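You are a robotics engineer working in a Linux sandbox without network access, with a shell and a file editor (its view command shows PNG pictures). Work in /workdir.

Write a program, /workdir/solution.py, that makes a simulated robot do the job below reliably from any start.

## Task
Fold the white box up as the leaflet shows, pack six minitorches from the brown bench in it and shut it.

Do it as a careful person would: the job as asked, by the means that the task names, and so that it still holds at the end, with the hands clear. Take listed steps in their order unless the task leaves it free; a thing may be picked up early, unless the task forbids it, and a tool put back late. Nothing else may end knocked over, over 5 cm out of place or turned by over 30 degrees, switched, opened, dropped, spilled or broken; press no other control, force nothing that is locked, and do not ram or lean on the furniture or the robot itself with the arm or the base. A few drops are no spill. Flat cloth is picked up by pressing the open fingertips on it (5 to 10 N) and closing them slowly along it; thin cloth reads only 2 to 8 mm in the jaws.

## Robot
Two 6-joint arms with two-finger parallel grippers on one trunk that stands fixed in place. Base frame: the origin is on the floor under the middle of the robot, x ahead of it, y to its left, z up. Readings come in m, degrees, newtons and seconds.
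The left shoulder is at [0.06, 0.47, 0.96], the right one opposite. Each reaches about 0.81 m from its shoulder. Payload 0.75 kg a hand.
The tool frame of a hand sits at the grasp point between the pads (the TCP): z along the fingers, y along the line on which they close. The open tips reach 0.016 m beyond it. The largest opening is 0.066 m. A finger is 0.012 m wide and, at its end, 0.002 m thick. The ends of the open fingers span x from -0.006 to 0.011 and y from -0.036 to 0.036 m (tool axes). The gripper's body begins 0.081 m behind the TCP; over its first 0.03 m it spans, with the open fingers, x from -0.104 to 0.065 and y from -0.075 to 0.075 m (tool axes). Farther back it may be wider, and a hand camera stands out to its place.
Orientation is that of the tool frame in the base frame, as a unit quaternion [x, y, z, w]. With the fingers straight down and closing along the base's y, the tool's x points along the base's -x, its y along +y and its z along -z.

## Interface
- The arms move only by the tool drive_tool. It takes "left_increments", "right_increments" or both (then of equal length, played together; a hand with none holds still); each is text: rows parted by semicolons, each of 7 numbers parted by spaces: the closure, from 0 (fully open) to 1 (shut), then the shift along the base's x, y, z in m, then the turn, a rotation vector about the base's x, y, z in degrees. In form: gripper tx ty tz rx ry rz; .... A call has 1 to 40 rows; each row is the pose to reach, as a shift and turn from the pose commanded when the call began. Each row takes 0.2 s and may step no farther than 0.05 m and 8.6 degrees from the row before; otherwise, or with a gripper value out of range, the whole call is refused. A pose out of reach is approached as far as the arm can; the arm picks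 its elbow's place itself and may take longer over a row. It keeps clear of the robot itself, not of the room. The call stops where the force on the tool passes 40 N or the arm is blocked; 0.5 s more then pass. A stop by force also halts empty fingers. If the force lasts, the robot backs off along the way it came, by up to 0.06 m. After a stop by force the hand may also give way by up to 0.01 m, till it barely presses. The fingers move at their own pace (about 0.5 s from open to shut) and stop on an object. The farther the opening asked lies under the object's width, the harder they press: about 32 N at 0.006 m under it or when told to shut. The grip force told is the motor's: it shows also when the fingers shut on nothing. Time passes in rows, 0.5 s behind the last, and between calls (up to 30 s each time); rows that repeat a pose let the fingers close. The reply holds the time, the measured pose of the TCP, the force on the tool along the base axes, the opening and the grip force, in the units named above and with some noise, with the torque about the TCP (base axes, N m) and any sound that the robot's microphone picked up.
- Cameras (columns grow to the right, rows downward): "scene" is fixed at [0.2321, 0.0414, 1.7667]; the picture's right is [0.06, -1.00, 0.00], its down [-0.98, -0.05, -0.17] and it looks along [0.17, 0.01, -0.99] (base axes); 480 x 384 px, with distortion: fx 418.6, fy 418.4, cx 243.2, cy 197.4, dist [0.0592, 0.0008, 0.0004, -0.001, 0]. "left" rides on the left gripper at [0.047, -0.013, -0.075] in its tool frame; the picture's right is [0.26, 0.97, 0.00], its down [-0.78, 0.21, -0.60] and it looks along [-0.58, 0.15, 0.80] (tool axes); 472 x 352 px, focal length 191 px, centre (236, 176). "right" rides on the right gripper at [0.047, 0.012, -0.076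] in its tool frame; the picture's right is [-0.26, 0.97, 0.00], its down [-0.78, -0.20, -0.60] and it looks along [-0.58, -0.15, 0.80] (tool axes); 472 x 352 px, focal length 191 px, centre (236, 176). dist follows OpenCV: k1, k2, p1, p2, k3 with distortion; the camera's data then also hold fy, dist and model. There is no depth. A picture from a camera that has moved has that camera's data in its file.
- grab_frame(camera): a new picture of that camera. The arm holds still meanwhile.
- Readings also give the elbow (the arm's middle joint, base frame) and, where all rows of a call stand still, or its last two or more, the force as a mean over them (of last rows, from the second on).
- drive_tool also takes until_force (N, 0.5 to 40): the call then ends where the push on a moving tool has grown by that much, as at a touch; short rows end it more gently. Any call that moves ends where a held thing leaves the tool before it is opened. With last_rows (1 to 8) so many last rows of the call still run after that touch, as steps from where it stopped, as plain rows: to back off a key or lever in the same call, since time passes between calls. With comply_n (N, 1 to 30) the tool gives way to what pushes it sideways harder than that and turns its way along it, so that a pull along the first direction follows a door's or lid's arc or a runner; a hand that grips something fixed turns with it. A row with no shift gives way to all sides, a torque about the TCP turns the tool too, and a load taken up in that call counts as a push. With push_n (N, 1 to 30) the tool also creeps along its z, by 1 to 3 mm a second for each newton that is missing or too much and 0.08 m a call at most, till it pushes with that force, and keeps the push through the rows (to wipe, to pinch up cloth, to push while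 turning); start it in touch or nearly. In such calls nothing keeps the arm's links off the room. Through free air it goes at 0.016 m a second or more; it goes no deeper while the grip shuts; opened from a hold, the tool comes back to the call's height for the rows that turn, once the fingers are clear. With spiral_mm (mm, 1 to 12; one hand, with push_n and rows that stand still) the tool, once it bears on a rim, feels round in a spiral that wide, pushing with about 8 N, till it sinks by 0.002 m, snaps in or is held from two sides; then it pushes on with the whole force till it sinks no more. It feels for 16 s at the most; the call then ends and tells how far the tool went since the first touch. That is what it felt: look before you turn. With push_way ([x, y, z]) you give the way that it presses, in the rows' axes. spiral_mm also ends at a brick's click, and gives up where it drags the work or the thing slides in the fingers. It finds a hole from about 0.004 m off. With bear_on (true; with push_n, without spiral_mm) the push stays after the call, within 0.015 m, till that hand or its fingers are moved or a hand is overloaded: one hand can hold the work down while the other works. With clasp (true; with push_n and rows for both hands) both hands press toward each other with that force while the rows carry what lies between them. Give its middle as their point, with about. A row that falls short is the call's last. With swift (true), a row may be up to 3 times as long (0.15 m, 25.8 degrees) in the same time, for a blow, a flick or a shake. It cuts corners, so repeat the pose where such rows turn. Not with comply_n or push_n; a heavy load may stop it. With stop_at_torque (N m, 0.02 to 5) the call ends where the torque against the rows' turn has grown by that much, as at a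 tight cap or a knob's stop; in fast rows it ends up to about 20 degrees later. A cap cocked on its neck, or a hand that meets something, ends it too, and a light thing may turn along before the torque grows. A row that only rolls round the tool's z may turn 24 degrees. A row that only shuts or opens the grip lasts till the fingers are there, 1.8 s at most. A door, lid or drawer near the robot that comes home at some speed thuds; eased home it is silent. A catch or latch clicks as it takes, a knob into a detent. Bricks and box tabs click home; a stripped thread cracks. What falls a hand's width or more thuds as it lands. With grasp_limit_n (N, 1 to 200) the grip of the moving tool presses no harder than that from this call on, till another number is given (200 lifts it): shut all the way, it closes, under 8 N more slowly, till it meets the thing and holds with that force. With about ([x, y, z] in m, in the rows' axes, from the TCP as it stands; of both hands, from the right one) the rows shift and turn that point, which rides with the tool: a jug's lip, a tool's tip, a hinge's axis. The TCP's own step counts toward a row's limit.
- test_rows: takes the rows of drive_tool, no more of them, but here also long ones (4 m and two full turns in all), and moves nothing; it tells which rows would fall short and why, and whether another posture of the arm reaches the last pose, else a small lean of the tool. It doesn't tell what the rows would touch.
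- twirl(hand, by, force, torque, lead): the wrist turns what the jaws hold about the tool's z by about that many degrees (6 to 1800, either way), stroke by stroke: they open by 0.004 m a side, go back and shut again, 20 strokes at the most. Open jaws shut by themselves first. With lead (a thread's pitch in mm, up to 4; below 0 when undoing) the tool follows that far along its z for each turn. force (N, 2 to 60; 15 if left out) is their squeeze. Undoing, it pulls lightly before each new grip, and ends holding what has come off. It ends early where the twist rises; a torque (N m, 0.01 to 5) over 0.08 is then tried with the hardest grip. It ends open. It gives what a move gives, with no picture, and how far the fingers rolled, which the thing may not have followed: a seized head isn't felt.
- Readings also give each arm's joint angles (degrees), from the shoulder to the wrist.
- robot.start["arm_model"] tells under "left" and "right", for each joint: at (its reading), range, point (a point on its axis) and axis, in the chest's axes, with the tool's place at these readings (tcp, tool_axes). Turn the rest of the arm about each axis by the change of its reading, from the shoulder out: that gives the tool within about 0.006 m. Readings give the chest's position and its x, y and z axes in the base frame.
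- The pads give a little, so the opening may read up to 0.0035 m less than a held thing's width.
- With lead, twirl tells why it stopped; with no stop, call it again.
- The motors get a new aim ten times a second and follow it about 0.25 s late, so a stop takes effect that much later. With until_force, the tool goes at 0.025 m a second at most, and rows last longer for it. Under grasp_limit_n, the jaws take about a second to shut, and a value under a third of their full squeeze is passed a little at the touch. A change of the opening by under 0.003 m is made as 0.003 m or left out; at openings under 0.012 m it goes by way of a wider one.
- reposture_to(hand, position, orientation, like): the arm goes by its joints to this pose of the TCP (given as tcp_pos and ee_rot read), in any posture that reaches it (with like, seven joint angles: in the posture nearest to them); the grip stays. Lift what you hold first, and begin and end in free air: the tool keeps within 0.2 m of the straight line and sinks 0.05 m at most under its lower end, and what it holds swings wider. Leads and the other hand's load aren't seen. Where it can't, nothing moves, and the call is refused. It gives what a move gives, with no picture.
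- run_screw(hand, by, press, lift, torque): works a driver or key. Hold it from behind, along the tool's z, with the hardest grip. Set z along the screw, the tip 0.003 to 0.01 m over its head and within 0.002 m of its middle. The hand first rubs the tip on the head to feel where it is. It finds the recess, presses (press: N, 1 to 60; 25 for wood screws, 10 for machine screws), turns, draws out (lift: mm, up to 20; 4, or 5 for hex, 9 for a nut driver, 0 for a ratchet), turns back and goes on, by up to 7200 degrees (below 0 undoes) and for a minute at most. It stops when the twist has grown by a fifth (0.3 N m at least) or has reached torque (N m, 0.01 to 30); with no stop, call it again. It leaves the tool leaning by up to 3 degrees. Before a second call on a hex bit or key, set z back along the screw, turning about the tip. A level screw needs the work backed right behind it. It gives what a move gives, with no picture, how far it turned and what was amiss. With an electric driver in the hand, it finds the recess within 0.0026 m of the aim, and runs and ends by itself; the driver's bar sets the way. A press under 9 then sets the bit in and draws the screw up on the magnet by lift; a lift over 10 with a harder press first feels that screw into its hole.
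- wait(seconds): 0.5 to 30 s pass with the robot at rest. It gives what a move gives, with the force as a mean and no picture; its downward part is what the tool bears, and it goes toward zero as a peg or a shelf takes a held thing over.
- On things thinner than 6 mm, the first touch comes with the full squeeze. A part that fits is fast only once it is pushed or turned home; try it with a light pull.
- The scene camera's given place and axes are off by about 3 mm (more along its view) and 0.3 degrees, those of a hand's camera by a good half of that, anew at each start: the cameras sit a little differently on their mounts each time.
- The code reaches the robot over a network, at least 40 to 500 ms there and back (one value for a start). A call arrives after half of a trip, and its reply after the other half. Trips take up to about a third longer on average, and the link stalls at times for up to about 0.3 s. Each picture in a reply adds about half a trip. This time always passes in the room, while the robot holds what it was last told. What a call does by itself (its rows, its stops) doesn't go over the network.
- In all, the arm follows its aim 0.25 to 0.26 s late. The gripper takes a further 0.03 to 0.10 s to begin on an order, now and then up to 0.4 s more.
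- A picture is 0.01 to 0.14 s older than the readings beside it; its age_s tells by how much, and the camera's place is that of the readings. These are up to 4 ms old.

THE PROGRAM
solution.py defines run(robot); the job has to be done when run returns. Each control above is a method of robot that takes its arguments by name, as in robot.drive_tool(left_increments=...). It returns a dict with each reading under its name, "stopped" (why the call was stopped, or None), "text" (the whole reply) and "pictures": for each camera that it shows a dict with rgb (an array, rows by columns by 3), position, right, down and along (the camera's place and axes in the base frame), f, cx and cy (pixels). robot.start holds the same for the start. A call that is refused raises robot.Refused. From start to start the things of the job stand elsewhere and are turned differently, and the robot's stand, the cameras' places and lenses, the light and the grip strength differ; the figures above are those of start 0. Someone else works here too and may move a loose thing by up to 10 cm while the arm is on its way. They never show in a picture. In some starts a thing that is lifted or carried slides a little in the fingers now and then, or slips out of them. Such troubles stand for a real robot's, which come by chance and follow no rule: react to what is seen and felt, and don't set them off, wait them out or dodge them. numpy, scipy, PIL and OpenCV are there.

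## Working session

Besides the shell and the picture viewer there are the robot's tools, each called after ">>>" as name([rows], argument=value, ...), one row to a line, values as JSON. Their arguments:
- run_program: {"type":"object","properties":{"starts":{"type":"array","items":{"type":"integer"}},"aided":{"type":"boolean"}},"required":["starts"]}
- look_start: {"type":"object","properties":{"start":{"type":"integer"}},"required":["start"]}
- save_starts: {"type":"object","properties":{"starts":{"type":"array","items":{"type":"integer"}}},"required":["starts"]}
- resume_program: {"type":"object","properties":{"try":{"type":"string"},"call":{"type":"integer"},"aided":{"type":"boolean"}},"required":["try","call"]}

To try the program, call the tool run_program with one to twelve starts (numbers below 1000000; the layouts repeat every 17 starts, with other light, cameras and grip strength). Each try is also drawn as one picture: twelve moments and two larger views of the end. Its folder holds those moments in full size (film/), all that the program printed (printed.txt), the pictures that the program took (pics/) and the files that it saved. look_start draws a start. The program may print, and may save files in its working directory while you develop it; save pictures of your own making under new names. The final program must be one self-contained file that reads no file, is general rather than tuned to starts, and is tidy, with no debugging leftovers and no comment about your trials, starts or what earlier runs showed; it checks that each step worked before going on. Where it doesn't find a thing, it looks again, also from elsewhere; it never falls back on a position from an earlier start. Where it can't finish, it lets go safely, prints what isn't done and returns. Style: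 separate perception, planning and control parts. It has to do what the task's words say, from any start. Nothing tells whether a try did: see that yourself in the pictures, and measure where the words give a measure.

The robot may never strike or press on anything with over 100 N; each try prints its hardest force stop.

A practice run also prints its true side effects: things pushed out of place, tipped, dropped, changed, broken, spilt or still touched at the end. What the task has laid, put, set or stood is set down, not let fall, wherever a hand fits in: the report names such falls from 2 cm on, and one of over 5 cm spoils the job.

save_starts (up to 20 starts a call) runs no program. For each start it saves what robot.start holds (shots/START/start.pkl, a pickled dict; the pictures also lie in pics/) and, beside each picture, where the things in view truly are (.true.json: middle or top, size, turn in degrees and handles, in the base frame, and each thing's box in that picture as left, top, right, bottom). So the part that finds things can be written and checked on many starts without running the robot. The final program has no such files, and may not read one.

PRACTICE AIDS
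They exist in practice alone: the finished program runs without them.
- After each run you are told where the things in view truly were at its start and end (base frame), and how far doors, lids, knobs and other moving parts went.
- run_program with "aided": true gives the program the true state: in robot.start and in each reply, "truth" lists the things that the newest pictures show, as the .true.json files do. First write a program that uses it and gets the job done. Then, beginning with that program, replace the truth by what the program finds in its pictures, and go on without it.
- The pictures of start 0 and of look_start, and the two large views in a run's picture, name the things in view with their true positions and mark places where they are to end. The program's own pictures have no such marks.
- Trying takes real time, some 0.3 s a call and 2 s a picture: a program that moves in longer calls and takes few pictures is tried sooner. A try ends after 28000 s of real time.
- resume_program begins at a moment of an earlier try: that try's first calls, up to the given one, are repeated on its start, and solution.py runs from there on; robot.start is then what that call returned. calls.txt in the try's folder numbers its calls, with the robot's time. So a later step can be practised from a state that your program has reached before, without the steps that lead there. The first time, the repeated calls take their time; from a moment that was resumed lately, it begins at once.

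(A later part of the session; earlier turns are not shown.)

```bash
cd /workdir; ls -R runs/003_start0; cat runs/003_start0/calls.txt | cut -c1-200; head -c 9000 runs/003_start0/printed.txt | tail -c 6500
```

```text
runs/003_start0:
calls.txt
film
film.png
pics
printed.txt
solution.py

runs/003_start0/film:
00_0s.png
01_0s.png
02_3s.png
03_3s.png
04_8s.png
05_8s.png
06_15s.png
07_15s.png
08_22s.png
09_22s.png
10_22s.png
11_22s.png

runs/003_start0/pics:
000_left.json
000_left.png
000_right.json
000_right.png
000_scene.json
000_scene.png
002_scene.json
002_scene.png
004_left.json
004_left.png
007_left.json
007_left.png
009_left.json
009_left.png
011_left.json
011_left.png
014_left.json
014_left.png
016_left.json
016_left.png
018_left.json
018_left.png
021_left.json
021_left.png
1 3.0 s drive_tool
2 3.2 s grab_frame
3 6.9 s drive_tool
4 7.1 s grab_frame
5 8.5 s drive_tool
6 8.6 s grab_frame
7 10.4 s drive_tool
8 10.6 s grab_frame
9 12.1 s drive_tool
10 12.3 s grab_frame
11 15.5 s drive_tool
12 15.8 s grab_frame
13 17.1 s drive_tool
14 17.3 s grab_frame
15 19.2 s drive_tool
16 19.4 s grab_frame
17 21.8 s drive_tool
18 21.9 s grab_frame
'centre': [0.466, -0.081, 0.741], 'handles': [[0.467, -0.096, 0.741]], 'moves': 'turns', 'axis': [-1.0, -0.08, 0.0], 'pivot': [0.464, -0.057, 0.741], 'now': -0.0, 'shut_open': [90.0, 0.0]}]
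time_s: 3.0
left_tcp_pos: [0.2978, 0.5478, 1.054]
left_ee_rot: [-0.004, 1.0, -0.01, -0.002]
left_wrist_force: [-5.6, -2.0, -4.1]
left_wrist_torque: [0.1, -0.07, 0.08]
left_finger_gap: 0.0661
left_grasp_force: 0.1
left_joint angles: [-18.9, -20.2, 0.0, 111.8, 1.0, 88.9, -18.6]
left_elbow: [0.0151, 0.455, 1.2619]
right_tcp_pos: [0.3033, -0.4473, 1.0535]
right_ee_rot: [0.0, 1.0, 0.004, 0.001]
right_wrist_force: [7.5, 2.0, 3.9]
right_wrist_torque: [-0.09, -0.12, -0.13]
right_finger_gap: 0.0661
right_grasp_force: 0.2
right_joint angles: [5.0, -21.8, 0.0, 113.2, 0.4, 88.5, 4.9]
right_elbow: [0.0041, -0.4751, 1.261]
left joints allow a turn about the tool's z of: [150.0, -190.0]
right joints allow a turn about the tool's z of: [170.0, -180.0]
chest position: [-0.0001, -0.0001, 0.9601]
chest axes: [[1.0, 0.0, 0.0], [0.0, 1.0, 0.0], [0.0, 0.0, 1.0]]
[]
taken
dict_keys(['stopped', 'text', 'taken', 'truth', 'pictures'])
{'name': 'white box', 'centre': [0.453, 0.084, 0.741], 'size': [0.203, 0.173, 0.003], 'yaw': 4.0, 'tilt': 0, 'foot_top_z': [0.74, 0.743]}
{'name': 'minitorch', 'centre': [0.413, -0.22, 0.749], 'size': [0.074, 0.03, 0.019], 'yaw': 10.0, 'tilt': 0, 'foot_top_z': [0.74, 0.759]}
{'name': 'white box inside', 'top': [0.453, 0.086, 0.743], 'size': [0.176, 0.136], 'yaw': 4.0}
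{'name': 'minitorch', 'centre': [0.619, -0.194, 0.749], 'size': [0.074, 0.03, 0.019], 'yaw': 16.0, 'tilt': 0, 'foot_top_z': [0.74, 0.759]}
{'name': 'minitorch', 'centre': [0.356, -0.164, 0.749], 'size': [0.074, 0.03, 0.019], 'yaw': -7.0, 'tilt': 0, 'foot_top_z': [0.74, 0.759]}
{'name': 'minitorch', 'centre': [0.314, -0.24, 0.749], 'size': [0.074, 0.03, 0.019], 'yaw': 4.0, 'tilt': 0, 'foot_top_z': [0.74, 0.759]}
{'name': 'minitorch', 'centre': [0.605, -0.136, 0.749], 'size': [0.074, 0.03, 0.019], 'yaw': -3.0, 'tilt': 0, 'foot_top_z': [0.74, 0.759]}
{'name': 'minitorch', 'centre': [0.457, -0.165, 0.749], 'size': [0.074, 0.03, 0.019], 'yaw': -4.0, 'tilt': 0, 'foot_top_z': [0.74, 0.759]}
{'name': 'white box lid flap', 'centre': [0.429, 0.4, 0.741], 'handles': [[0.428, 0.413, 0.741]], 'moves': 'turns', 'axis': [1.0, 0.08, 0.0], 'pivot': [0.431, 0.381, 0.741], 'now': 0.0, 'shut_open': [90.0, 0.0]}
{'name': 'black plug', 'centre': [0.492, 0.68, 0.746], 'size': [0.012, 0.012, 0.046], 'yaw': -90.0, 'tilt': 90, 'foot_top_z': [0.74, 0.752]}
{'name': 'white box left lid wing', 'centre': [0.321, 0.294, 0.741], 'handles': [[0.307, 0.304, 0.741]], 'moves': 'turns', 'axis': [-0.08, 1.0, 0.0], 'pivot': [0.34, 0.292, 0.741], 'now': 0.0, 'shut_open': [90.0, 0.0]}
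{'name': 'white box lid', 'centre': [0.437, 0.3, 0.741], 'moves': 'turns', 'axis': [1.0, 0.08, 0.0], 'pivot': [0.443, 0.218, 0.741], 'now': 0.0, 'shut_open': [90.0, 0.0]}
time_s: 6.9
left_tcp_pos: [0.6169, 0.1061, 0.9129]
left_ee_rot: [0.01, 0.807, -0.001, 0.59]
left_wrist_force: [-8.3, 8.4, 3.0]
left_wrist_torque: [-0.03, 0.12, -0.06]
left_finger_gap: 0.0661
left_grasp_force: 0.0
left_joint angles: [44.6, 45.7, 0.0, 74.9, -97.6, 41.6, 115.8]
left_elbow: [0.2431, 0.2899, 1.1268]
right_tcp_pos: [0.3023, -0.4476, 1.0533]
right_ee_rot: [-0.001, 1.0, 0.004, 0.0]
right_wrist_force: [6.4, 2.3, 2.9]
right_wrist_torque: [-0.06, -0.04, -0.16]
right_finger_gap: 0.0661
right_grasp_force: 0.0
right_joint angles: [4.9, -21.9, 0.0, 113.4, 0.5, 88.5, 4.7]
right_elbow: [0.0041, -0.4751, 1.261]
left joints allow a turn about the tool's z of: [290.0, -60.0]
chest position: [-0.0001, -0.0001, 0.9601]
chest axes: [[1.0, 0.0, 0.0], [0.0, 1.0, 0.0], [0.0, 0.0, 1.0]]
[]
time_s: 8.5
left_tcp_pos: [0.6002, 0.1987, 0.9386]
left_ee_rot: [0.009, 0.808, 0.0, 0.589]
left_wrist_force: [7.7, -8.5, -3.7]
left_wrist_torque: [0.08, -0.05, 0.11]
left_finger_gap: 0.0661
left_grasp_force: 0.2
left_joint angles: [37.6, 31.2, 0.0, 97.2, -112.2, 38.1, 129.6]
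left_elbow: [0.224, 0.3439, 1.1861]
right_tcp_pos: [0.3022, -0.4476, 1.0532]
right_ee_rot: [-0.001, 1.0, 0.004, 0.0]
right_wrist_force: [5.3, 2.7, 3.1]
right_wrist_torque: [-0.05, -0.07, -0.14]
right_finger_gap: 0.0661
right_grasp_force: 0.0
right_joint angles: [4.9, -21.9, 0.0, 113.4, 0.5, 88.5, 4.7]
right_elbow: [0.0041, -0.4751, 1.261]
left joints allow a turn about the tool's z of: [300.0, -40.0]
chest position: [-0.0001, -0.0001, 0.9601]
chest axes: [[1.0, 0.0, 0.0], [0.0, 1.0, 0.0], [0.0, 0.0, 1.0]]
[]
time_s: 10.4
left_tcp_pos: [0.5992, -0.0007, 0.945]
left_ee_rot: [0.013, 0.805, -0.001, 0.593]
left_wrist_force: [-11.6, 14.9, 1.7]
left_wrist_torque: [0.01, -0.07, -0.02]
left_finger_gap: 0.0661
left_grasp_force: 0.0
left_joint angles: [53.3, 59.3, 0.0, 41.9, -76.8, 50.8, 89.6]
left_elbow: [0.2319, 0.2389, 1.0618]
right_tcp_pos: [0.302, -0.4477, 1.053]
right_ee_rot: [-0.001, 1.0, 0.004, 0.0]
right_wrist_force: [6.5, 2.6, 1.8]
right_wrist_torque: [-0.06, -0.02, -0.14]
right_finger_gap: 0.0661
right_grasp_force: 0.1
right_joint angles: [4.8, -21.9, 0.0, 113.4, 0.5, 88.5, 4.7]
right_elbow: [0.003, -0.4751, 1.2611]
left joints allow a turn about the tool's z of: [260.0, -80.0]
chest position: [-0.0001, -0.0001, 0.9601]
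chest axes: [[1.0, 0.0, 0.0], [0.0, 1.0, 0.0], [0.0, 0.0, 1.0]]
[]
time_s: 12.1
left_tcp_pos: [0.6001, 0.0986, 0.8519]
left_ee_rot: [0.009, 0.709, -0.005, 0.705]
left_wrist_force: [1.2, -2.0, 2.5]
left_wrist_torque: [0.07, 0.15, -0.01]
left_finger_gap: 0.0661
left_grasp_force: 0.0
left_joint angles: [47.2, 58.8, 0.0, 75.9, -123.8, 60.1, 143.4]
left_elbow: [0.2551, 0.259, 1.064]
right_tcp_pos: [0.3018, -0.4477, 1.0529]
right_ee_rot: [-0.001, 1.0, 0.004, -0.001]
right_wrist_force: [5.2, 2.4, 1.9]
right_wrist_torque: [-0.04, -0.05, -0.12]
right_finger_gap: 0.0661
right_grasp_force: 0.1
right_joint angles: [4.8, -21.9, 0.0, 113.5, 0.5, 88.5, 4.7]
right_elbow: [0.003, -0.4751, 1.2611]
left joints allow a turn about the tool's z of: [320.0, -30.0]
chest position: [-0.0001, -0.0001, 0.9601]
chest axes: [[1.0, 0.0, 0.0], [0.0, 1.0, 0.0], [0.0, 0.0, 1.0]]
[]
time_s: 15.5
left_tcp_pos: [0.4974, 0.0988, 0.9185]
left_ee_rot: [-0.001, 1.0, -0.001, 0.001]
left_wrist_force: [-15.0, 12.6, -2.2]
left_wrist_torque: [0.1, -0.02, 0.09]
left_finger_gap: 0.0661
left_grasp_force: 0.1
left_joint angles: [40.3, 52.5, 0.0, 33.1, 0.0, 94.3, 40.4]
left_elbow: [0.2689, 0.292, 1.0951]
right_tcp_pos: [0.3017, -0.4476, 1.0526]
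right_ee_rot: [-0.001, 1.0, 0.004, -0.001]
right_wrist_for
```

View /workdir/runs/003_start0/film.png

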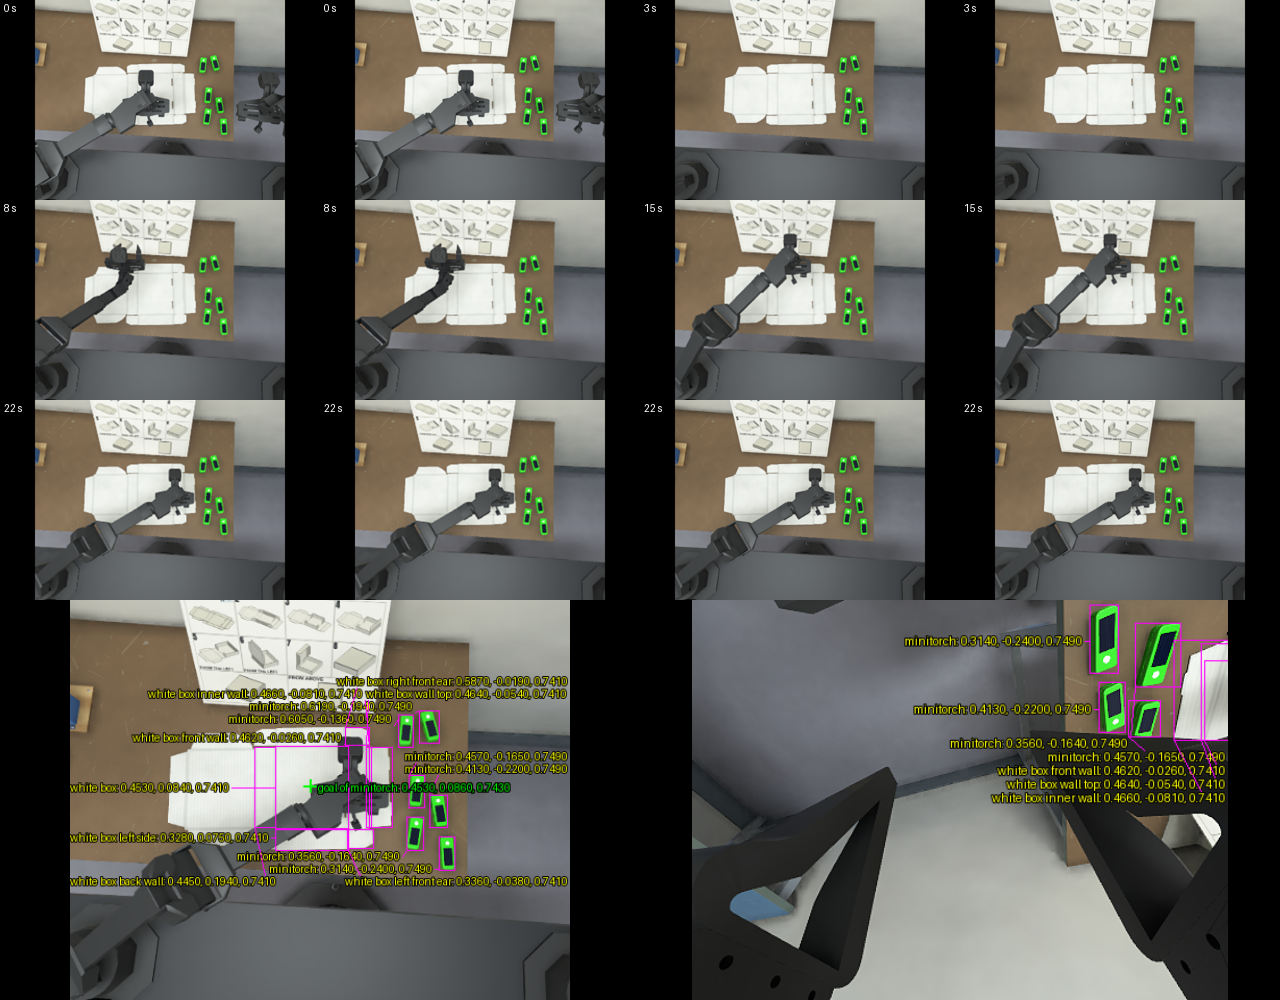

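```bash
cd /workdir; cat > mont.py <<'EOF'
import sys,glob
from PIL import Image, ImageDraw
def mont(files,out,cols=4,scale=1.0,rot=False,crop=None):
    ims=[Image.open(f).convert('RGB') for f in files]
    if crop: ims=[i.crop(crop) for i in ims]
    if rot: ims=[i.rotate(180) for i in ims]
    w=int(max(i.width for i in ims)*scale);h=int(max(i.height for i in ims)*scale)
    rows=(len(ims)+cols-1)//cols
    W=Image.new('RGB',(w*cols,h*rows))
    for k,i in enumerate(ims):
        i=i.resize((int(i.width*scale),int(i.height*scale)),Image.LANCZOS)
        ImageDraw.Draw(i).text((3,3),files[k].split('/')[-1],fill=(255,255,0))
        W.paste(i,((k%cols)*w,(k//cols)*h))
    W.save(out)
if __name__=='__main__':
    import argparse
    p=argparse.ArgumentParser();p.add_argument('files',nargs='+');p.add_argument('-o',default='v/a.png');p.add_argument('-c',type=int,default=4);p.add_argument('-s',type=float,default=1);p.add_argument('-r',action='store_true');p.add_argument('--crop',type=int,nargs=4)
    a=p.parse_args();mont(a.files,a.o,a.c,a.s,a.r,a.crop)
EOF
P=runs/003_start0/pics; python3 mont.py $P/004_left.png $P/007_left.png $P/009_left.png $P/011_left.png -c 2 -s 2 -r -o v/a.png;  python3 mont.py $P/014_left.png $P/016_left.png $P/018_left.png $P/021_left.png -c 2 -s 2 -r -o v/b.png; python3 mont.py $P/002_scene.png -c 1 -s 4 --crop 80 0 400 280 -o v/c.png
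```

```text
(no output)
```

View /workdir/v/a.png

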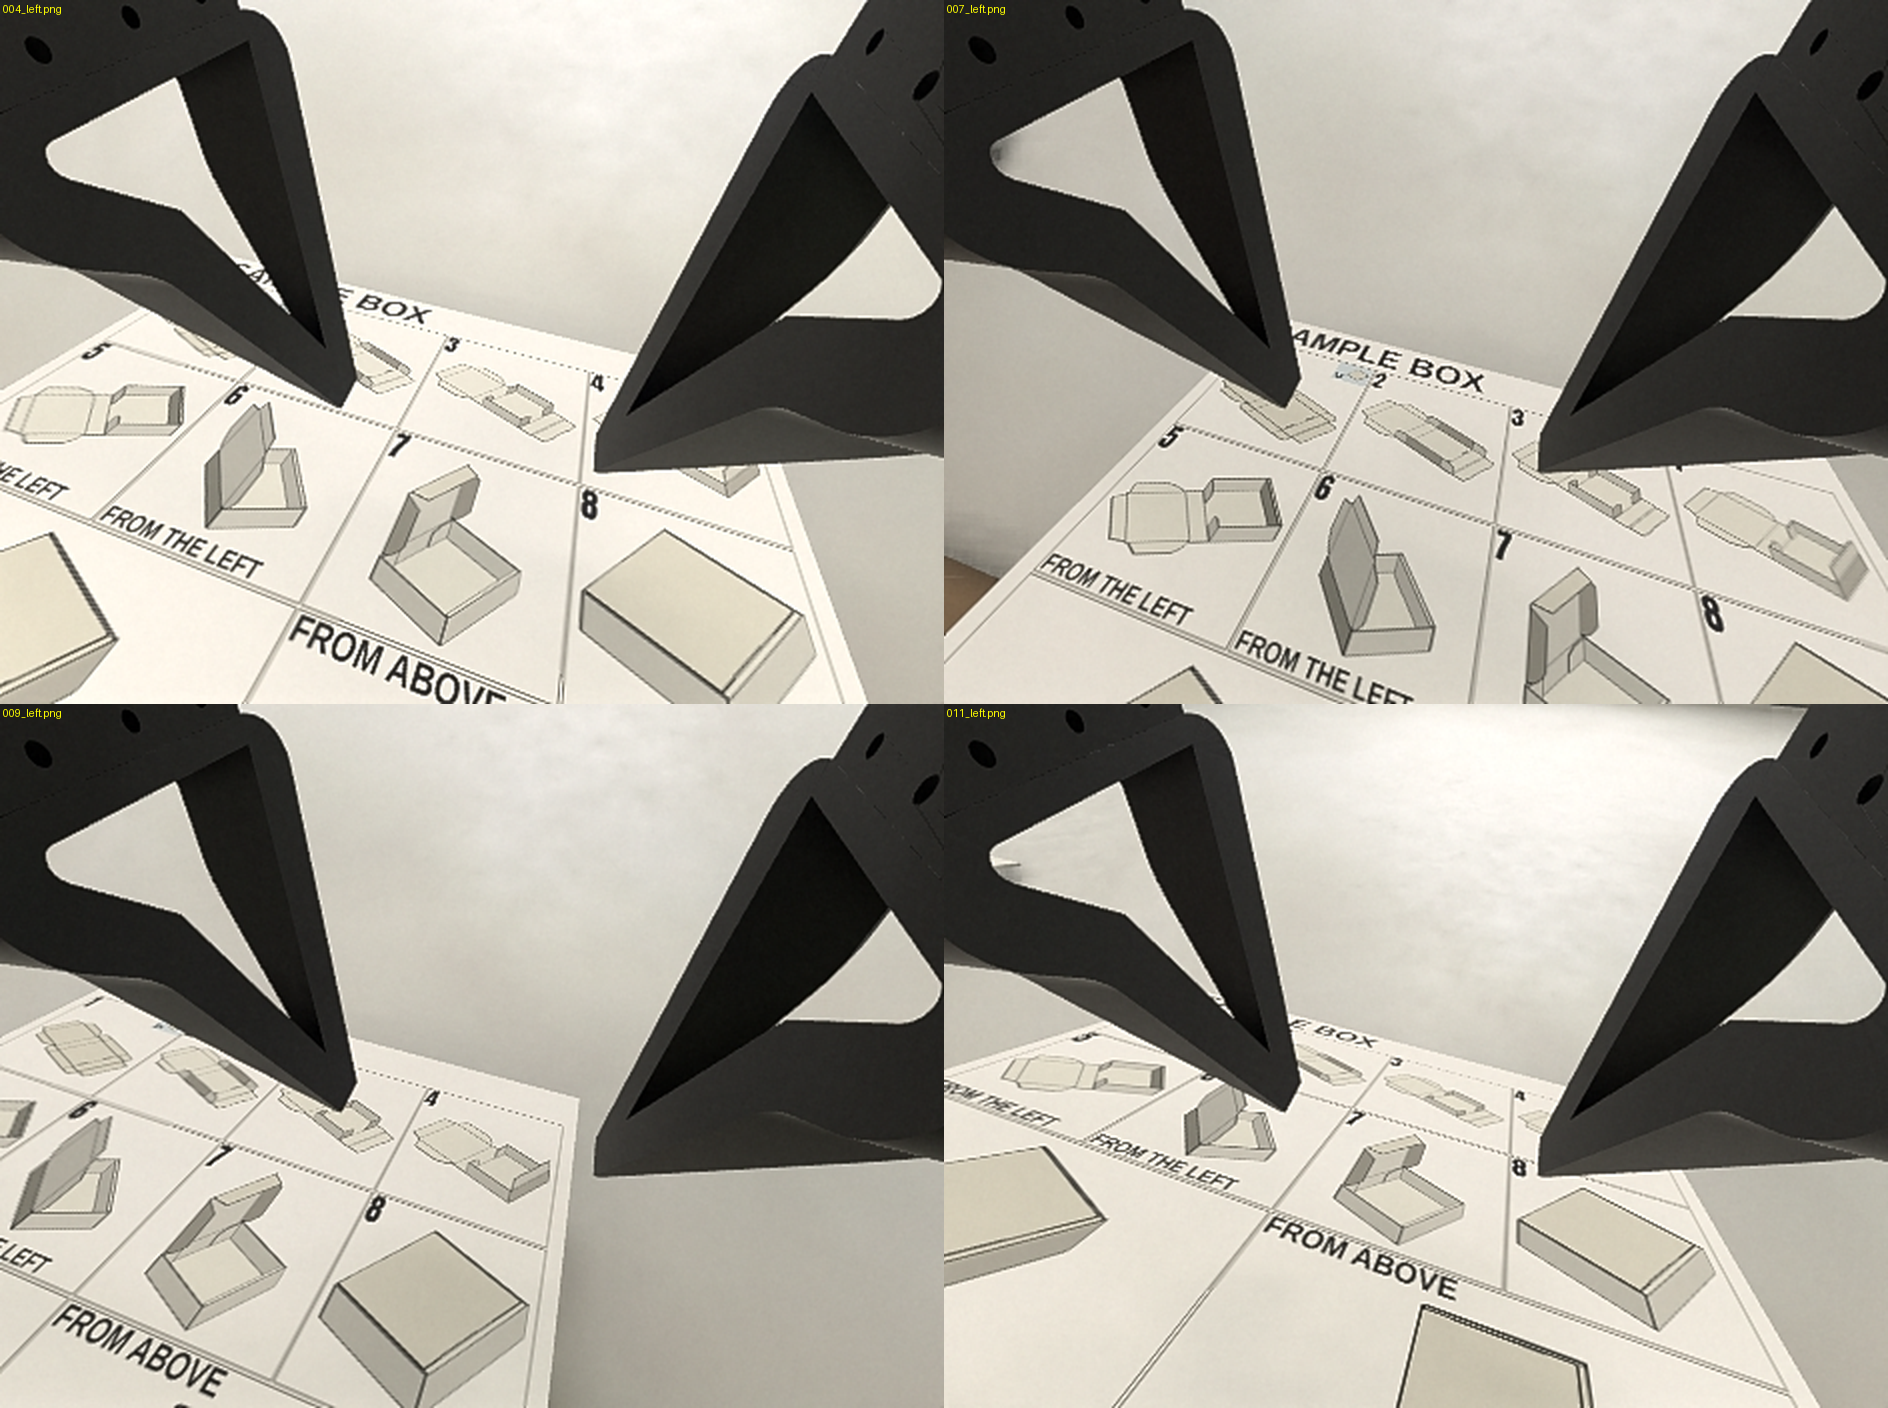

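View /workdir/v/b.png

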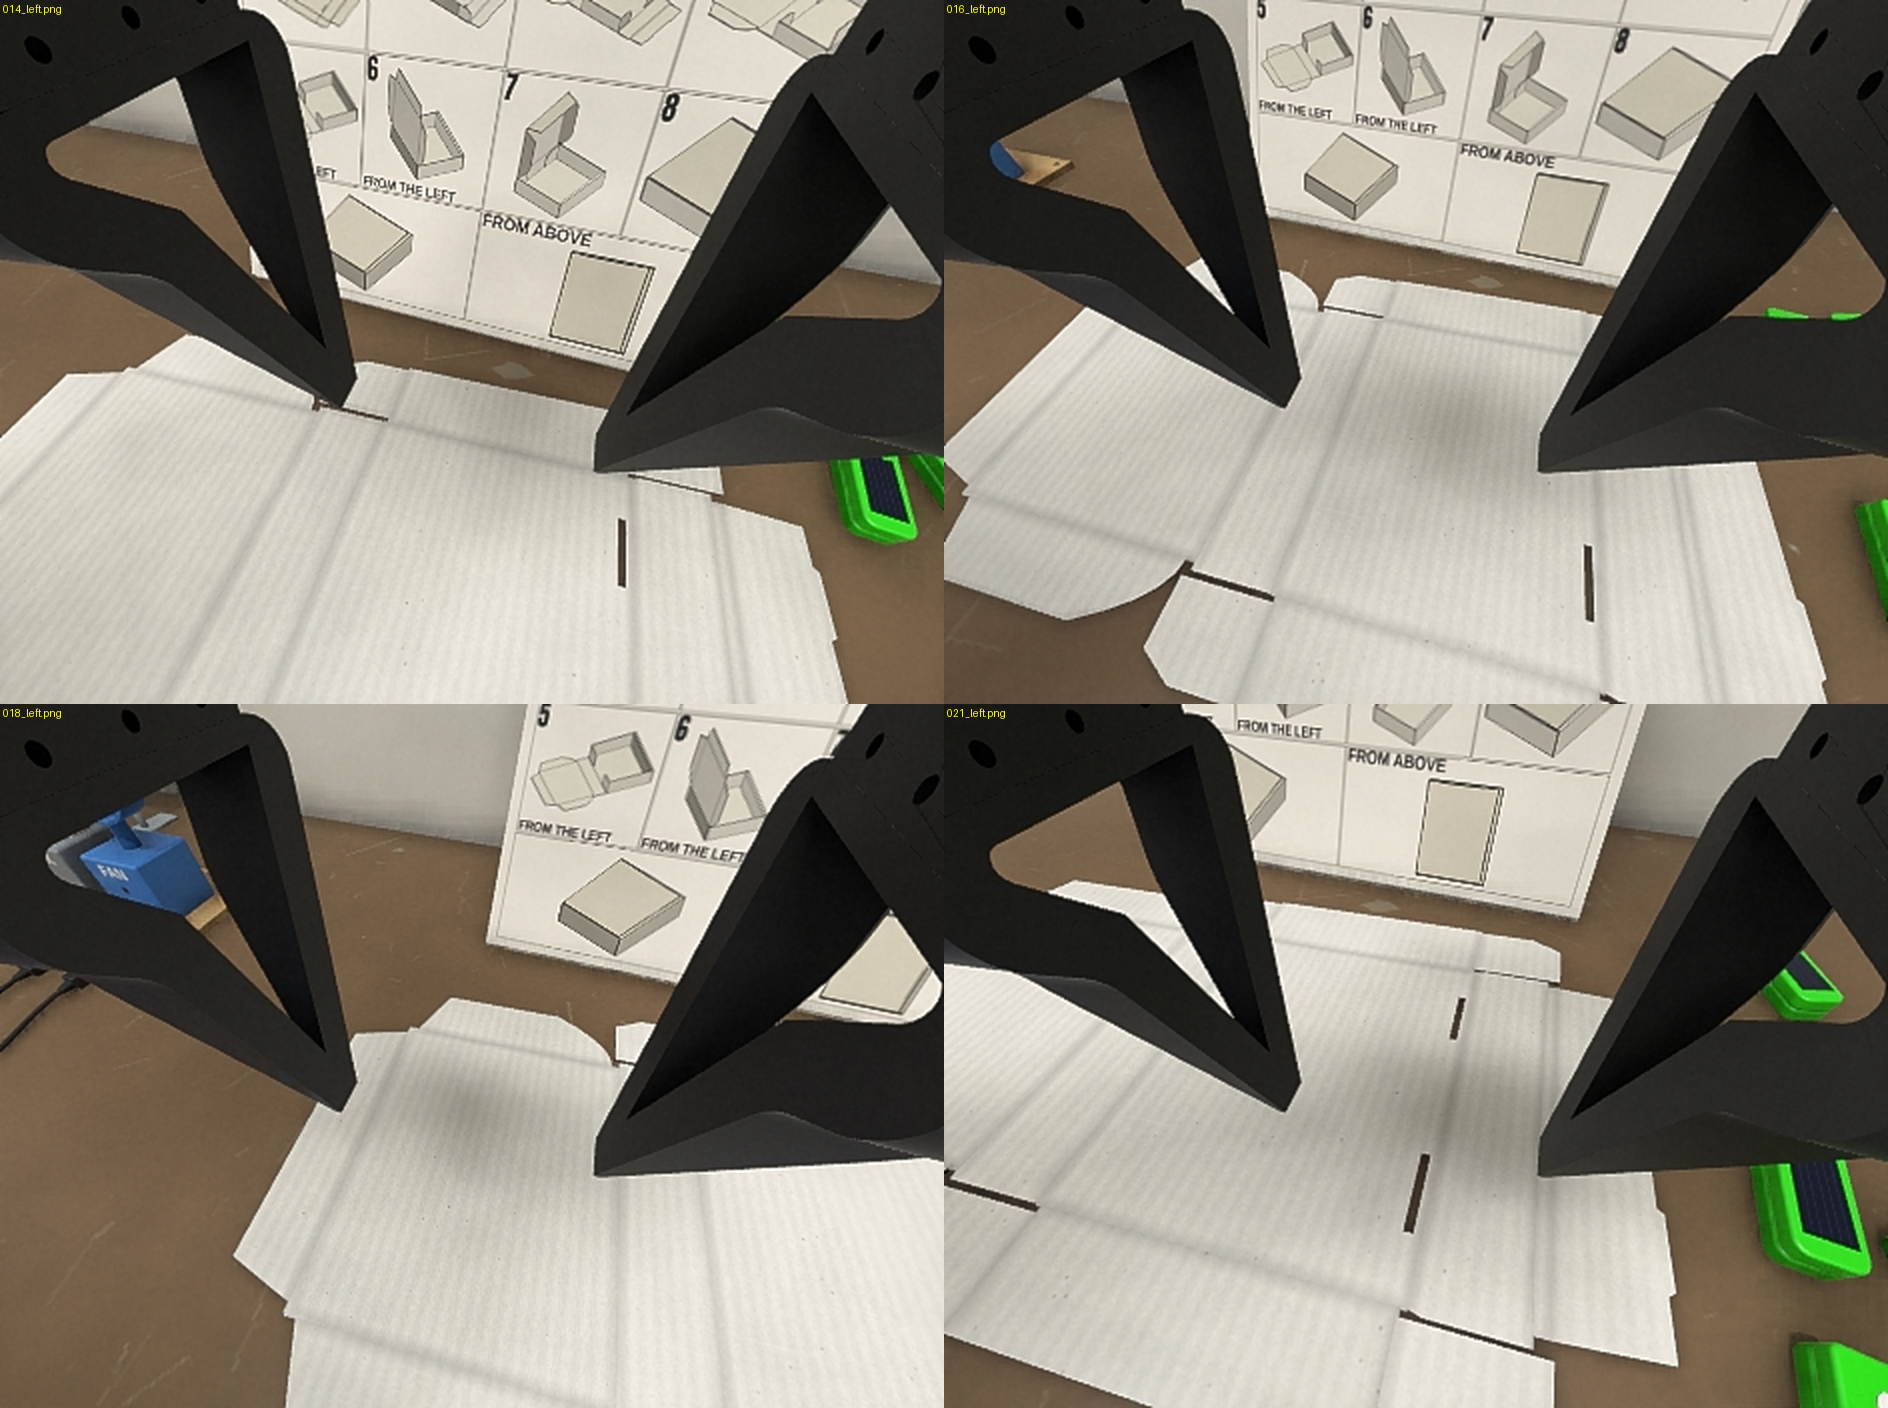

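View /workdir/v/c.png

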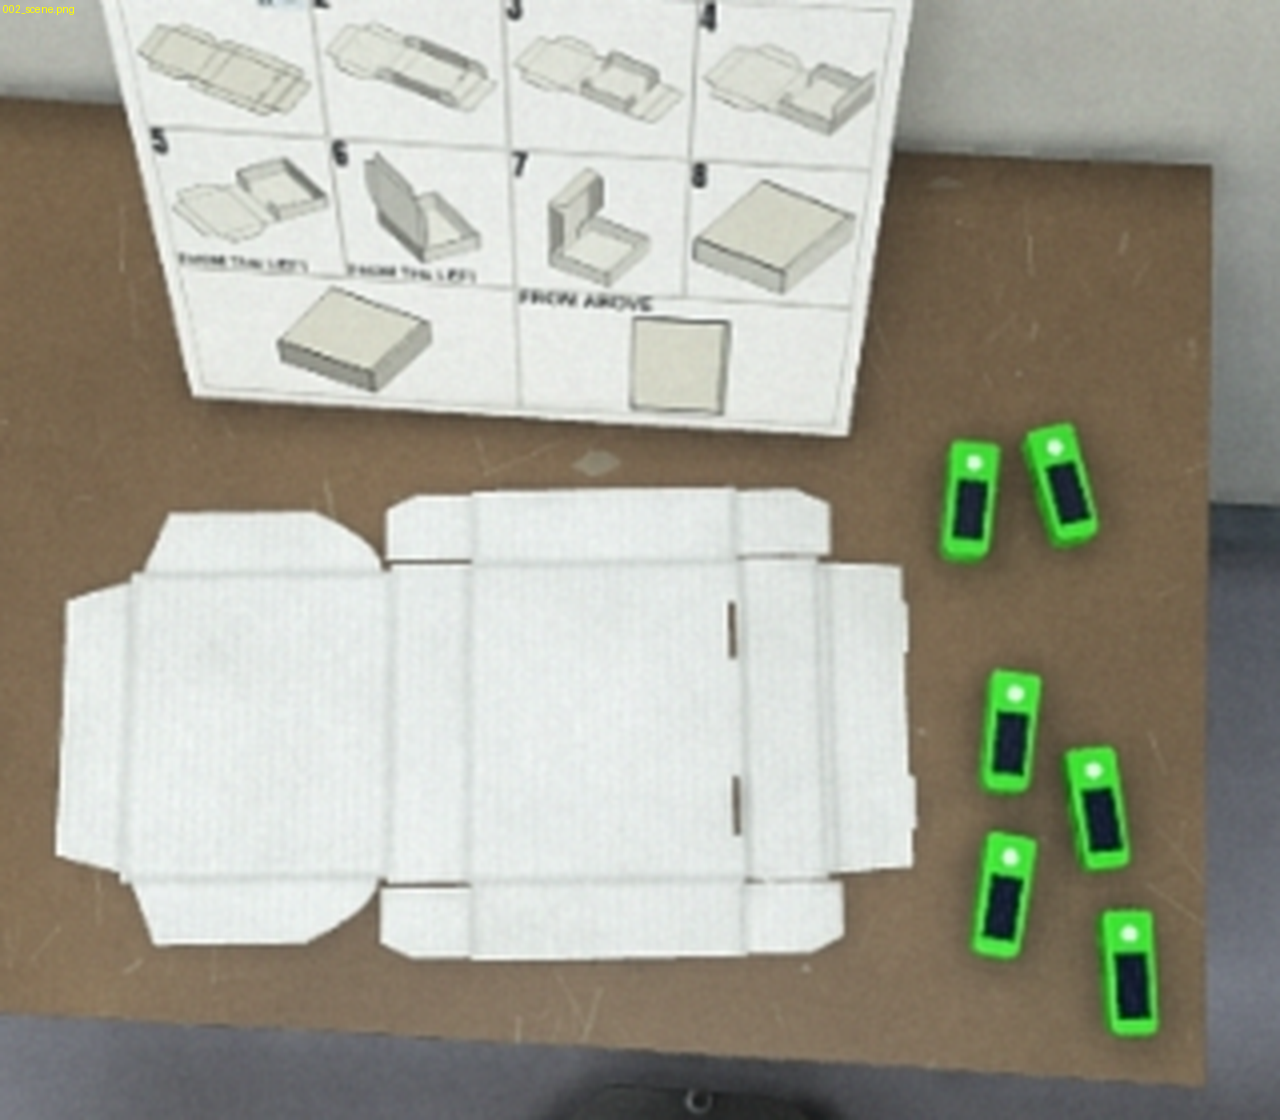

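```bash
cd /workdir; python3 -c "
import json,numpy as np,collections
acc=collections.defaultdict(list)
for i in range(17):
    T={}
    for c in ['scene','left','right']:
        for t in json.load(open(f'shots/{i}/pics/000_{c}.true.json'))['things']:
            T[t['name']]=t
    b=T['white box']; c=np.array(b['centre'])
    # refine yaw from pivots
    P=[(n,t) for n,t in T.items() if 'pivot' in t and n.startswith('white')]
    ys=[]
    for n,t in P:
        if n[10:] in('inner wall','wall top','front wall','back wall','lid','lid flap'):
            d=np.array(t['centre'])-c; s=np.sign(d[1]); ys.append((np.arctan2(-d[0]*s,d[1]*s),d@d))
    y=sum(a*w for a,w in ys)/sum(w for a,w in ys)
    R=np.array([[np.cos(y),-np.sin(y),0],[np.sin(y),np.cos(y),0],[0,0,1]])
    for n,t in P:
        acc[n].append(np.r_[R.T@(np.array(t['pivot'])-c),R.T@(np.array(t['centre'])-c),R.T@np.array(t['axis']), R.T@(np.array(t.get('handles',[c])[0])-c)])
    if 'white box inside' in T: acc['in'].append(np.r_[R.T@(np.array(T['white box inside']['top'])-c),np.zeros(9)])
np.set_printoptions(precision=1,suppress=True,linewidth=200)
for n,v in sorted(acc.items()):
    m=np.mean(v,0); print(n[10:].ljust(18),len(v),'piv',m[:2]*1000,'ctr',m[3:5]*1000,'ax',m[6:9],'h',m[9:11]*1000)
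"; grep -c . runs/003_start0/printed.txt; grep "^{'name" runs/003_start0/printed.txt | cut -c1-60; pip list 2>/dev/null
```

```text
                   17 piv [0.  1.6] ctr [0. 0.] ax [0. 0. 0.] h [0. 0.]
back wall          15 piv [ 0.1 86.6] ctr [  0.1 110.7] ax [ 1. -0.  0.] h [0. 0.]
front wall         17 piv [  0.2 -86.7] ctr [   0.1 -110.8] ax [-1.  0.  0.] h [0. 0.]
inner wall         17 piv [  -0.1 -141.4] ctr [   0.  -165.1] ax [-1.  0.  0.] h [  -0.  -180.7]
left back ear      13 piv [-126.    83.2] ctr [-125.5  110.3] ax [ 1. -0.  0.] h [-115.6  130.9]
left front ear     17 piv [-126.2  -83. ] ctr [-125.5 -112.4] ax [-1.  0.  0.] h [-115.8 -135.2]
left lid wing      8 piv [-97.1 216.5] ctr [-115.7  219.6] ax [0. 1. 0.] h [-128.9  230.5]
left side          17 piv [-101.4   -0.1] ctr [-125.6    0.2] ax [0. 1. 0.] h [0. 0.]
right front ear    8 piv [126.5 -83.3] ctr [ 125.7 -112.9] ax [-1.  0.  0.] h [ 121.1 -135.5]
right side         4 piv [101.7  -0.5] ctr [126.2  -0.1] ax [ 0. -1.  0.] h [0. 0.]
wall top           17 piv [  -0.  -134.7] ctr [   0.  -138.2] ax [-1.  0.  0.] h [0. 0.]
205
{'name': 'white box', 'centre': [0.453, 0.084, 0.741], 'size
{'name': 'minitorch', 'centre': [0.413, -0.22, 0.749], 'size
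{'name': 'white box inside', 'top': [0.453, 0.086, 0.743], '
{'name': 'minitorch', 'centre': [0.619, -0.194, 0.749], 'siz
{'name': 'minitorch', 'centre': [0.356, -0.164, 0.749], 'siz
{'name': 'minitorch', 'centre': [0.314, -0.24, 0.749], 'size
{'name': 'minitorch', 'centre': [0.605, -0.136, 0.749], 'siz
{'name': 'minitorch', 'centre': [0.457, -0.165, 0.749], 'siz
{'name': 'white box lid flap', 'centre': [0.429, 0.4, 0.741]
{'name': 'black plug', 'centre': [0.492, 0.68, 0.746], 'size
{'name': 'white box left lid wing', 'centre': [0.321, 0.294,
{'name': 'white box lid', 'centre': [0.437, 0.3, 0.741], 'mo
```

```bash
cd /workdir; mkdir -p exp; cat > exp/lib0.py <<'EOF'
import numpy as np, pickle, json
from scipy.spatial.transform import Rotation as Rot
np.set_printoptions(precision=4,suppress=True,linewidth=200)

class Rec:
    def __init__(s,robot):
        s.r=robot; s.start=robot.start; s.log=[('start',{},robot.start)]; s.Refused=robot.Refused
    def __getattr__(s,n):
        f=getattr(s.r,n)
        def g(**k):
            r=f(**k); s.log.append((n,k,r)); return r
        return g
    def note(s,*a): s.log.append(('note',{},a))
    def save(s): pickle.dump(s.log,open('log.pkl','wb'))

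def frame(z, y):
    z=np.array(z,float); z/=np.linalg.norm(z)
    y=np.array(y,float); y-=z*(y@z); y/=np.linalg.norm(y)
    return np.column_stack([np.cross(y,z),y,z])
def rot(axis,deg):
    a=np.array(axis,float); return Rot.from_rotvec(a/np.linalg.norm(a)*np.radians(deg)).as_matrix()

class Arms:
    def __init__(s, robot):
        s.r=robot; s.last=robot.start
        s.cmd={h:s.read(h) for h in('left','right')}
        s.g={'left':0,'right':0}
    def read(s,h): return np.array(s.last[h+'_tcp_pos']),Rot.from_quat(s.last[h+'_ee_rot']).as_matrix()
    def move(s, tg, step=0.04, turn=8, hold=0, **kw):
        n=1
        for h,(p,R) in tg.items():
            p0,R0=s.cmd[h]
            n=max(n,int(np.ceil(np.linalg.norm(np.array(p)-p0)/step)),int(np.ceil(np.degrees(Rot.from_matrix(R@R0.T).magnitude())/turn)))
        a={}
        for h,(p,R) in tg.items():
            p0,R0=s.cmd[h]; rv=np.degrees(Rot.from_matrix(R@R0.T).as_rotvec()); d=np.array(p)-p0
            a[h+'_increments']=';'.join(' '.join('%.5f'%v for v in [s.g[h],*(d*k/n),*(rv*k/n)]) for k in list(range(1,n+1))+[n]*hold)
            s.cmd[h]=(np.array(p,float),R)
        s.last=s.r.drive_tool(**a,**kw)
        if s.last['stopped']: print('STOP',s.last['stopped'])
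        return s.last
def run(robot):
    r=Rec(robot)
    try: main(r)
    finally: r.save()
EOF
cat > exp/e1.py <<'EOF'
def main(robot):
    A=Arms(robot)
    D=frame([0,0,-1],[0,1,0])
    def look(c): robot.grab_frame(camera=c)
    A.move({'left':([0.3,0.55,1.05],D),'right':([0.3,-0.45,1.05],D)})
    look('scene')
    # left calibration views
    for p,z,y in [([0.45,0.1,0.90],[0,0,-1],[0,1,0]),([0.45,0.1,0.80],[0,0,-1],[0,1,0]),([0.36,0.0,0.80],[0,0,-1],[0,1,0]),
        ([0.36,0.2,0.80],[0,0,-1],[0,1,0]),([0.40,0.33,0.80],[0,0,-1],[0,1,0]),([0.55,0.3,0.80],[0,0,-1],[0,1,0]),([0.56,0.15,0.80],[0,-.3,-1],[0,1,0]),
        ([0.55,-0.03,0.80],[.2,-.5,-1],[0,1,0]),([0.45,0.1,0.82],[0,-1,-1],[0,1,0]),([0.45,0.1,0.82],[0,-1,-1],[1,0,0]),([0.40,0.15,0.82],[0,0,-1],[1,0,0]),([0.40,0.15,0.82],[0.7,0,-1],[0,1,0])]:
        A.move({'left':(p,frame(z,y))}); look('left')
    A.move({'left':([0.3,0.5,1.0],D)})
    for p,z,y in [([0.4,-0.05,0.90],[0,0,-1],[0,1,0]),([0.36,0.0,0.80],[0,0,-1],[0,1,0]),([0.5,-0.05,0.80],[0,0.3,-1],[0,1,0]),([0.45,0.1,0.82],[0.3,0.7,-1],[0,1,0]),
        ([0.45,0.1,0.82],[0,1,-1],[-1,0,0]),([0.40,0.0,0.82],[0,0,-1],[-1,0,0]),([0.40,0.05,0.82],[0.7,0,-1],[0,1,0])]:
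        A.move({'right':(p,frame(z,y))}); look('right')
    # look at the right hand with the left camera
    A.move({'right':([0.36,-0.08,0.90],D)})
    for g in (0.5,1,0):
        A.g['right']=g; A.move({'right':A.cmd['right']},hold=2); look('right')
    A.move({'left':([0.34,0.10,1.0],frame([0.0,-1,-0.0],[1,0,0]))}); look('left')
    A.move({'right':([0.36,-0.08,0.90],frame([0,0,-1],[-1,0,0]))}); look('left'); look('scene')
    A.g['right']=1; A.move({'right':A.cmd['right']},hold=2); look('left')
    A.move({'right':([0.36,-0.08,0.90],frame([0,0,-1],[-1,1,0]))}); look('left')
    A.move({'right':([0.36,-0.08,0.90],frame([0,0,-1],[0,1,0]))}); look('left')
    A.move({'right':([0.36,-0.08,0.90],frame([0,0,-1],[1,0,0]))}); look('left')
    A.move({'left':([0.3,0.5,1.0],D)})
    A.move({'right':([0.40,0.0,1.25],frame([0,1,0],[-1,0,0]))}); look('scene')
    A.move({'right':([0.40,0.0,1.25],frame([0,1,0],[0,0,1]))}); look('scene')
EOF
cat exp/lib0.py exp/e1.py > solution.py
```

```text
(no output)
```

>>> run_program(starts=[0], aided=true)

```text
start 0: the program ran to its end; ended at 81 s after 66 calls; force stops 0; side effects: none; picture: runs/004_start0/film.png
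truly, at the start (base frame, m): white box middle [0.453, 0.084, 0.741], turned 4.0 degrees; minitorch middle [0.413, -0.22, 0.749], turned 10.0 degrees; white box inside top [0.453, 0.086, 0.743], turned 4.0 degrees; minitorch middle [0.619, -0.194, 0.749], turned 16.0 degrees; minitorch middle [0.356, -0.164, 0.749], turned -7.0 degrees; minitorch middle [0.314, -0.24, 0.749], turned 4.0 degrees; minitorch middle [0.605, -0.136, 0.749], turned -3.0 degrees; minitorch middle [0.457, -0.165, 0.749], turned -4.0 degrees; white box left side middle [0.328, 0.075, 0.741], turned to 0.0 degrees (shut 90.0, open 0.0); white box left back ear middle [0.32, 0.184, 0.741], turned to 0.0 degrees (shut 90.0, open 0.0); white box left front ear middle [0.336, -0.038, 0.741], turned to -0.0 degrees (shut 90.0, open 0.0); white box back wall middle [0.445, 0.194, 0.741], turned to -0.0 degrees (shut 90.0, open 0.0); white box front wall middle [0.462, -0.026, 0.741], turned to -0.0 degrees (shut 90.0, open 0.0); white box left lid wing middle [0.321, 0.294, 0.741], turned to 0.0 degrees (shut 90.0, open 0.0); white box wall top middle [0.464, -0.054, 0.741], turned to -0.0 degrees (shut 90.0, open 0.0); white box inner wall middle [0.466, -0.081, 0.741], turned to -0.0 degrees (shut 90.0, open 0.0)
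truly, at the end (base frame, m): white box middle [0.453, 0.084, 0.741], turned 4.0 degrees; minitorch middle [0.413, -0.22, 0.749], turned 10.0 degrees; white box inside top [0.453, 0.086, 0.743], turned 4.0 degrees; minitorch middle [0.356, -0.164, 0.749], turned -7.0 degrees; minitorch middle [0.314, -0.24, 0.749], turned 4.0 degrees; minitorch middle [0.605, -0.136, 0.749], turned -3.0 degrees; minitorch middle [0.457, -0.165, 0.749], turned -4.0 degrees; white box left front ear middle [0.336, -0.038, 0.741], turned to -0.0 degrees (shut 90.0, open 0.0); white box wall top middle [0.464, -0.054, 0.741], turned to -0.0 degrees (shut 90.0, open 0.0); white box front wall middle [0.462, -0.026, 0.741], turned to -0.0 degrees (shut 90.0, open 0.0); white box inner wall middle [0.466, -0.081, 0.741], turned to -0.0 degrees (shut 90.0, open 0.0); white box left side middle [0.328, 0.075, 0.741], turned to 0.0 degrees (shut 90.0, open 0.0); white box lid flap middle [0.429, 0.4, 0.741], turned to 0.0 degrees (shut 90.0, open 0.0); white box right front ear middle [0.587, -0.019, 0.741], turned to -0.0 degrees (shut 90.0, open 0.0); white box left lid wing middle [0.321, 0.294, 0.741], turned to 0.0 degrees (shut 90.0, open 0.0); white box left back ear middle [0.32, 0.184, 0.741], turned to 0.0 degrees (shut 90.0, open 0.0)
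truly, parts that move: white box left side turns from 90 (shut) to 0 (open) degrees: 0 at the start, 0 to 0 on the way, 0 at the end; white box left back ear turns from 90 (shut) to 0 (open) degrees: 0 at the start, 0 to 0 on the way, 0 at the end; white box left front ear turns from 90 (shut) to 0 (open) degrees: -0 at the start, -0 to -0 on the way, -0 at the end; white box back wall turns from 90 (shut) to 0 (open) degrees: -0 at the start, -0 to -0 on the way, -0 at the end; white box front wall turns from 90 (shut) to 0 (open) degrees: -0 at the start, -0 to -0 on the way, -0 at the end; white box left lid wing turns from 90 (shut) to 0 (open) degrees: 0 at the start, 0 to 0 on the way, 0 at the end; white box wall top turns from 90 (shut) to 0 (open) degrees: -0 at the start, -0 to -0 on the way, -0 at the end; white box inner wall turns from 90 (shut) to 0 (open) degrees: -0 at the start, -0 to -0 on the way, -0 at the end
```

```bash
cd /workdir; ls runs/004_start0 runs/004_start0/pics | tr '\n' ' ' | sed 's/[0-9]*_[a-z]*.json //g'; P=runs/004_start0/pics; python3 mont.py $(ls $P/*.png | tail -12) -c 4 -s 1 -o v/a.png
```

```text
runs/004_start0: calls.txt film film.png log.pkl pics printed.txt solution.py  runs/004_start0/pics: 000_left.png 000_right.png 000_scene.png 002_scene.png 004_left.png 007_left.png 009_left.png 011_left.png 014_left.png 016_left.png 018_left.png 021_left.png 023_left.png 026_left.png 028_left.png 031_left.png 035_right.png 037_right.png 039_right.png 042_right.png 044_right.png 047_right.png 049_right.png 053_right.png 055_right.png 058_right.png 060_left.png 063_left.png 064_scene.png 066_left.png 068_left.png 071_left.png 073_left.png 077_scene.png 079_scene.png 
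```

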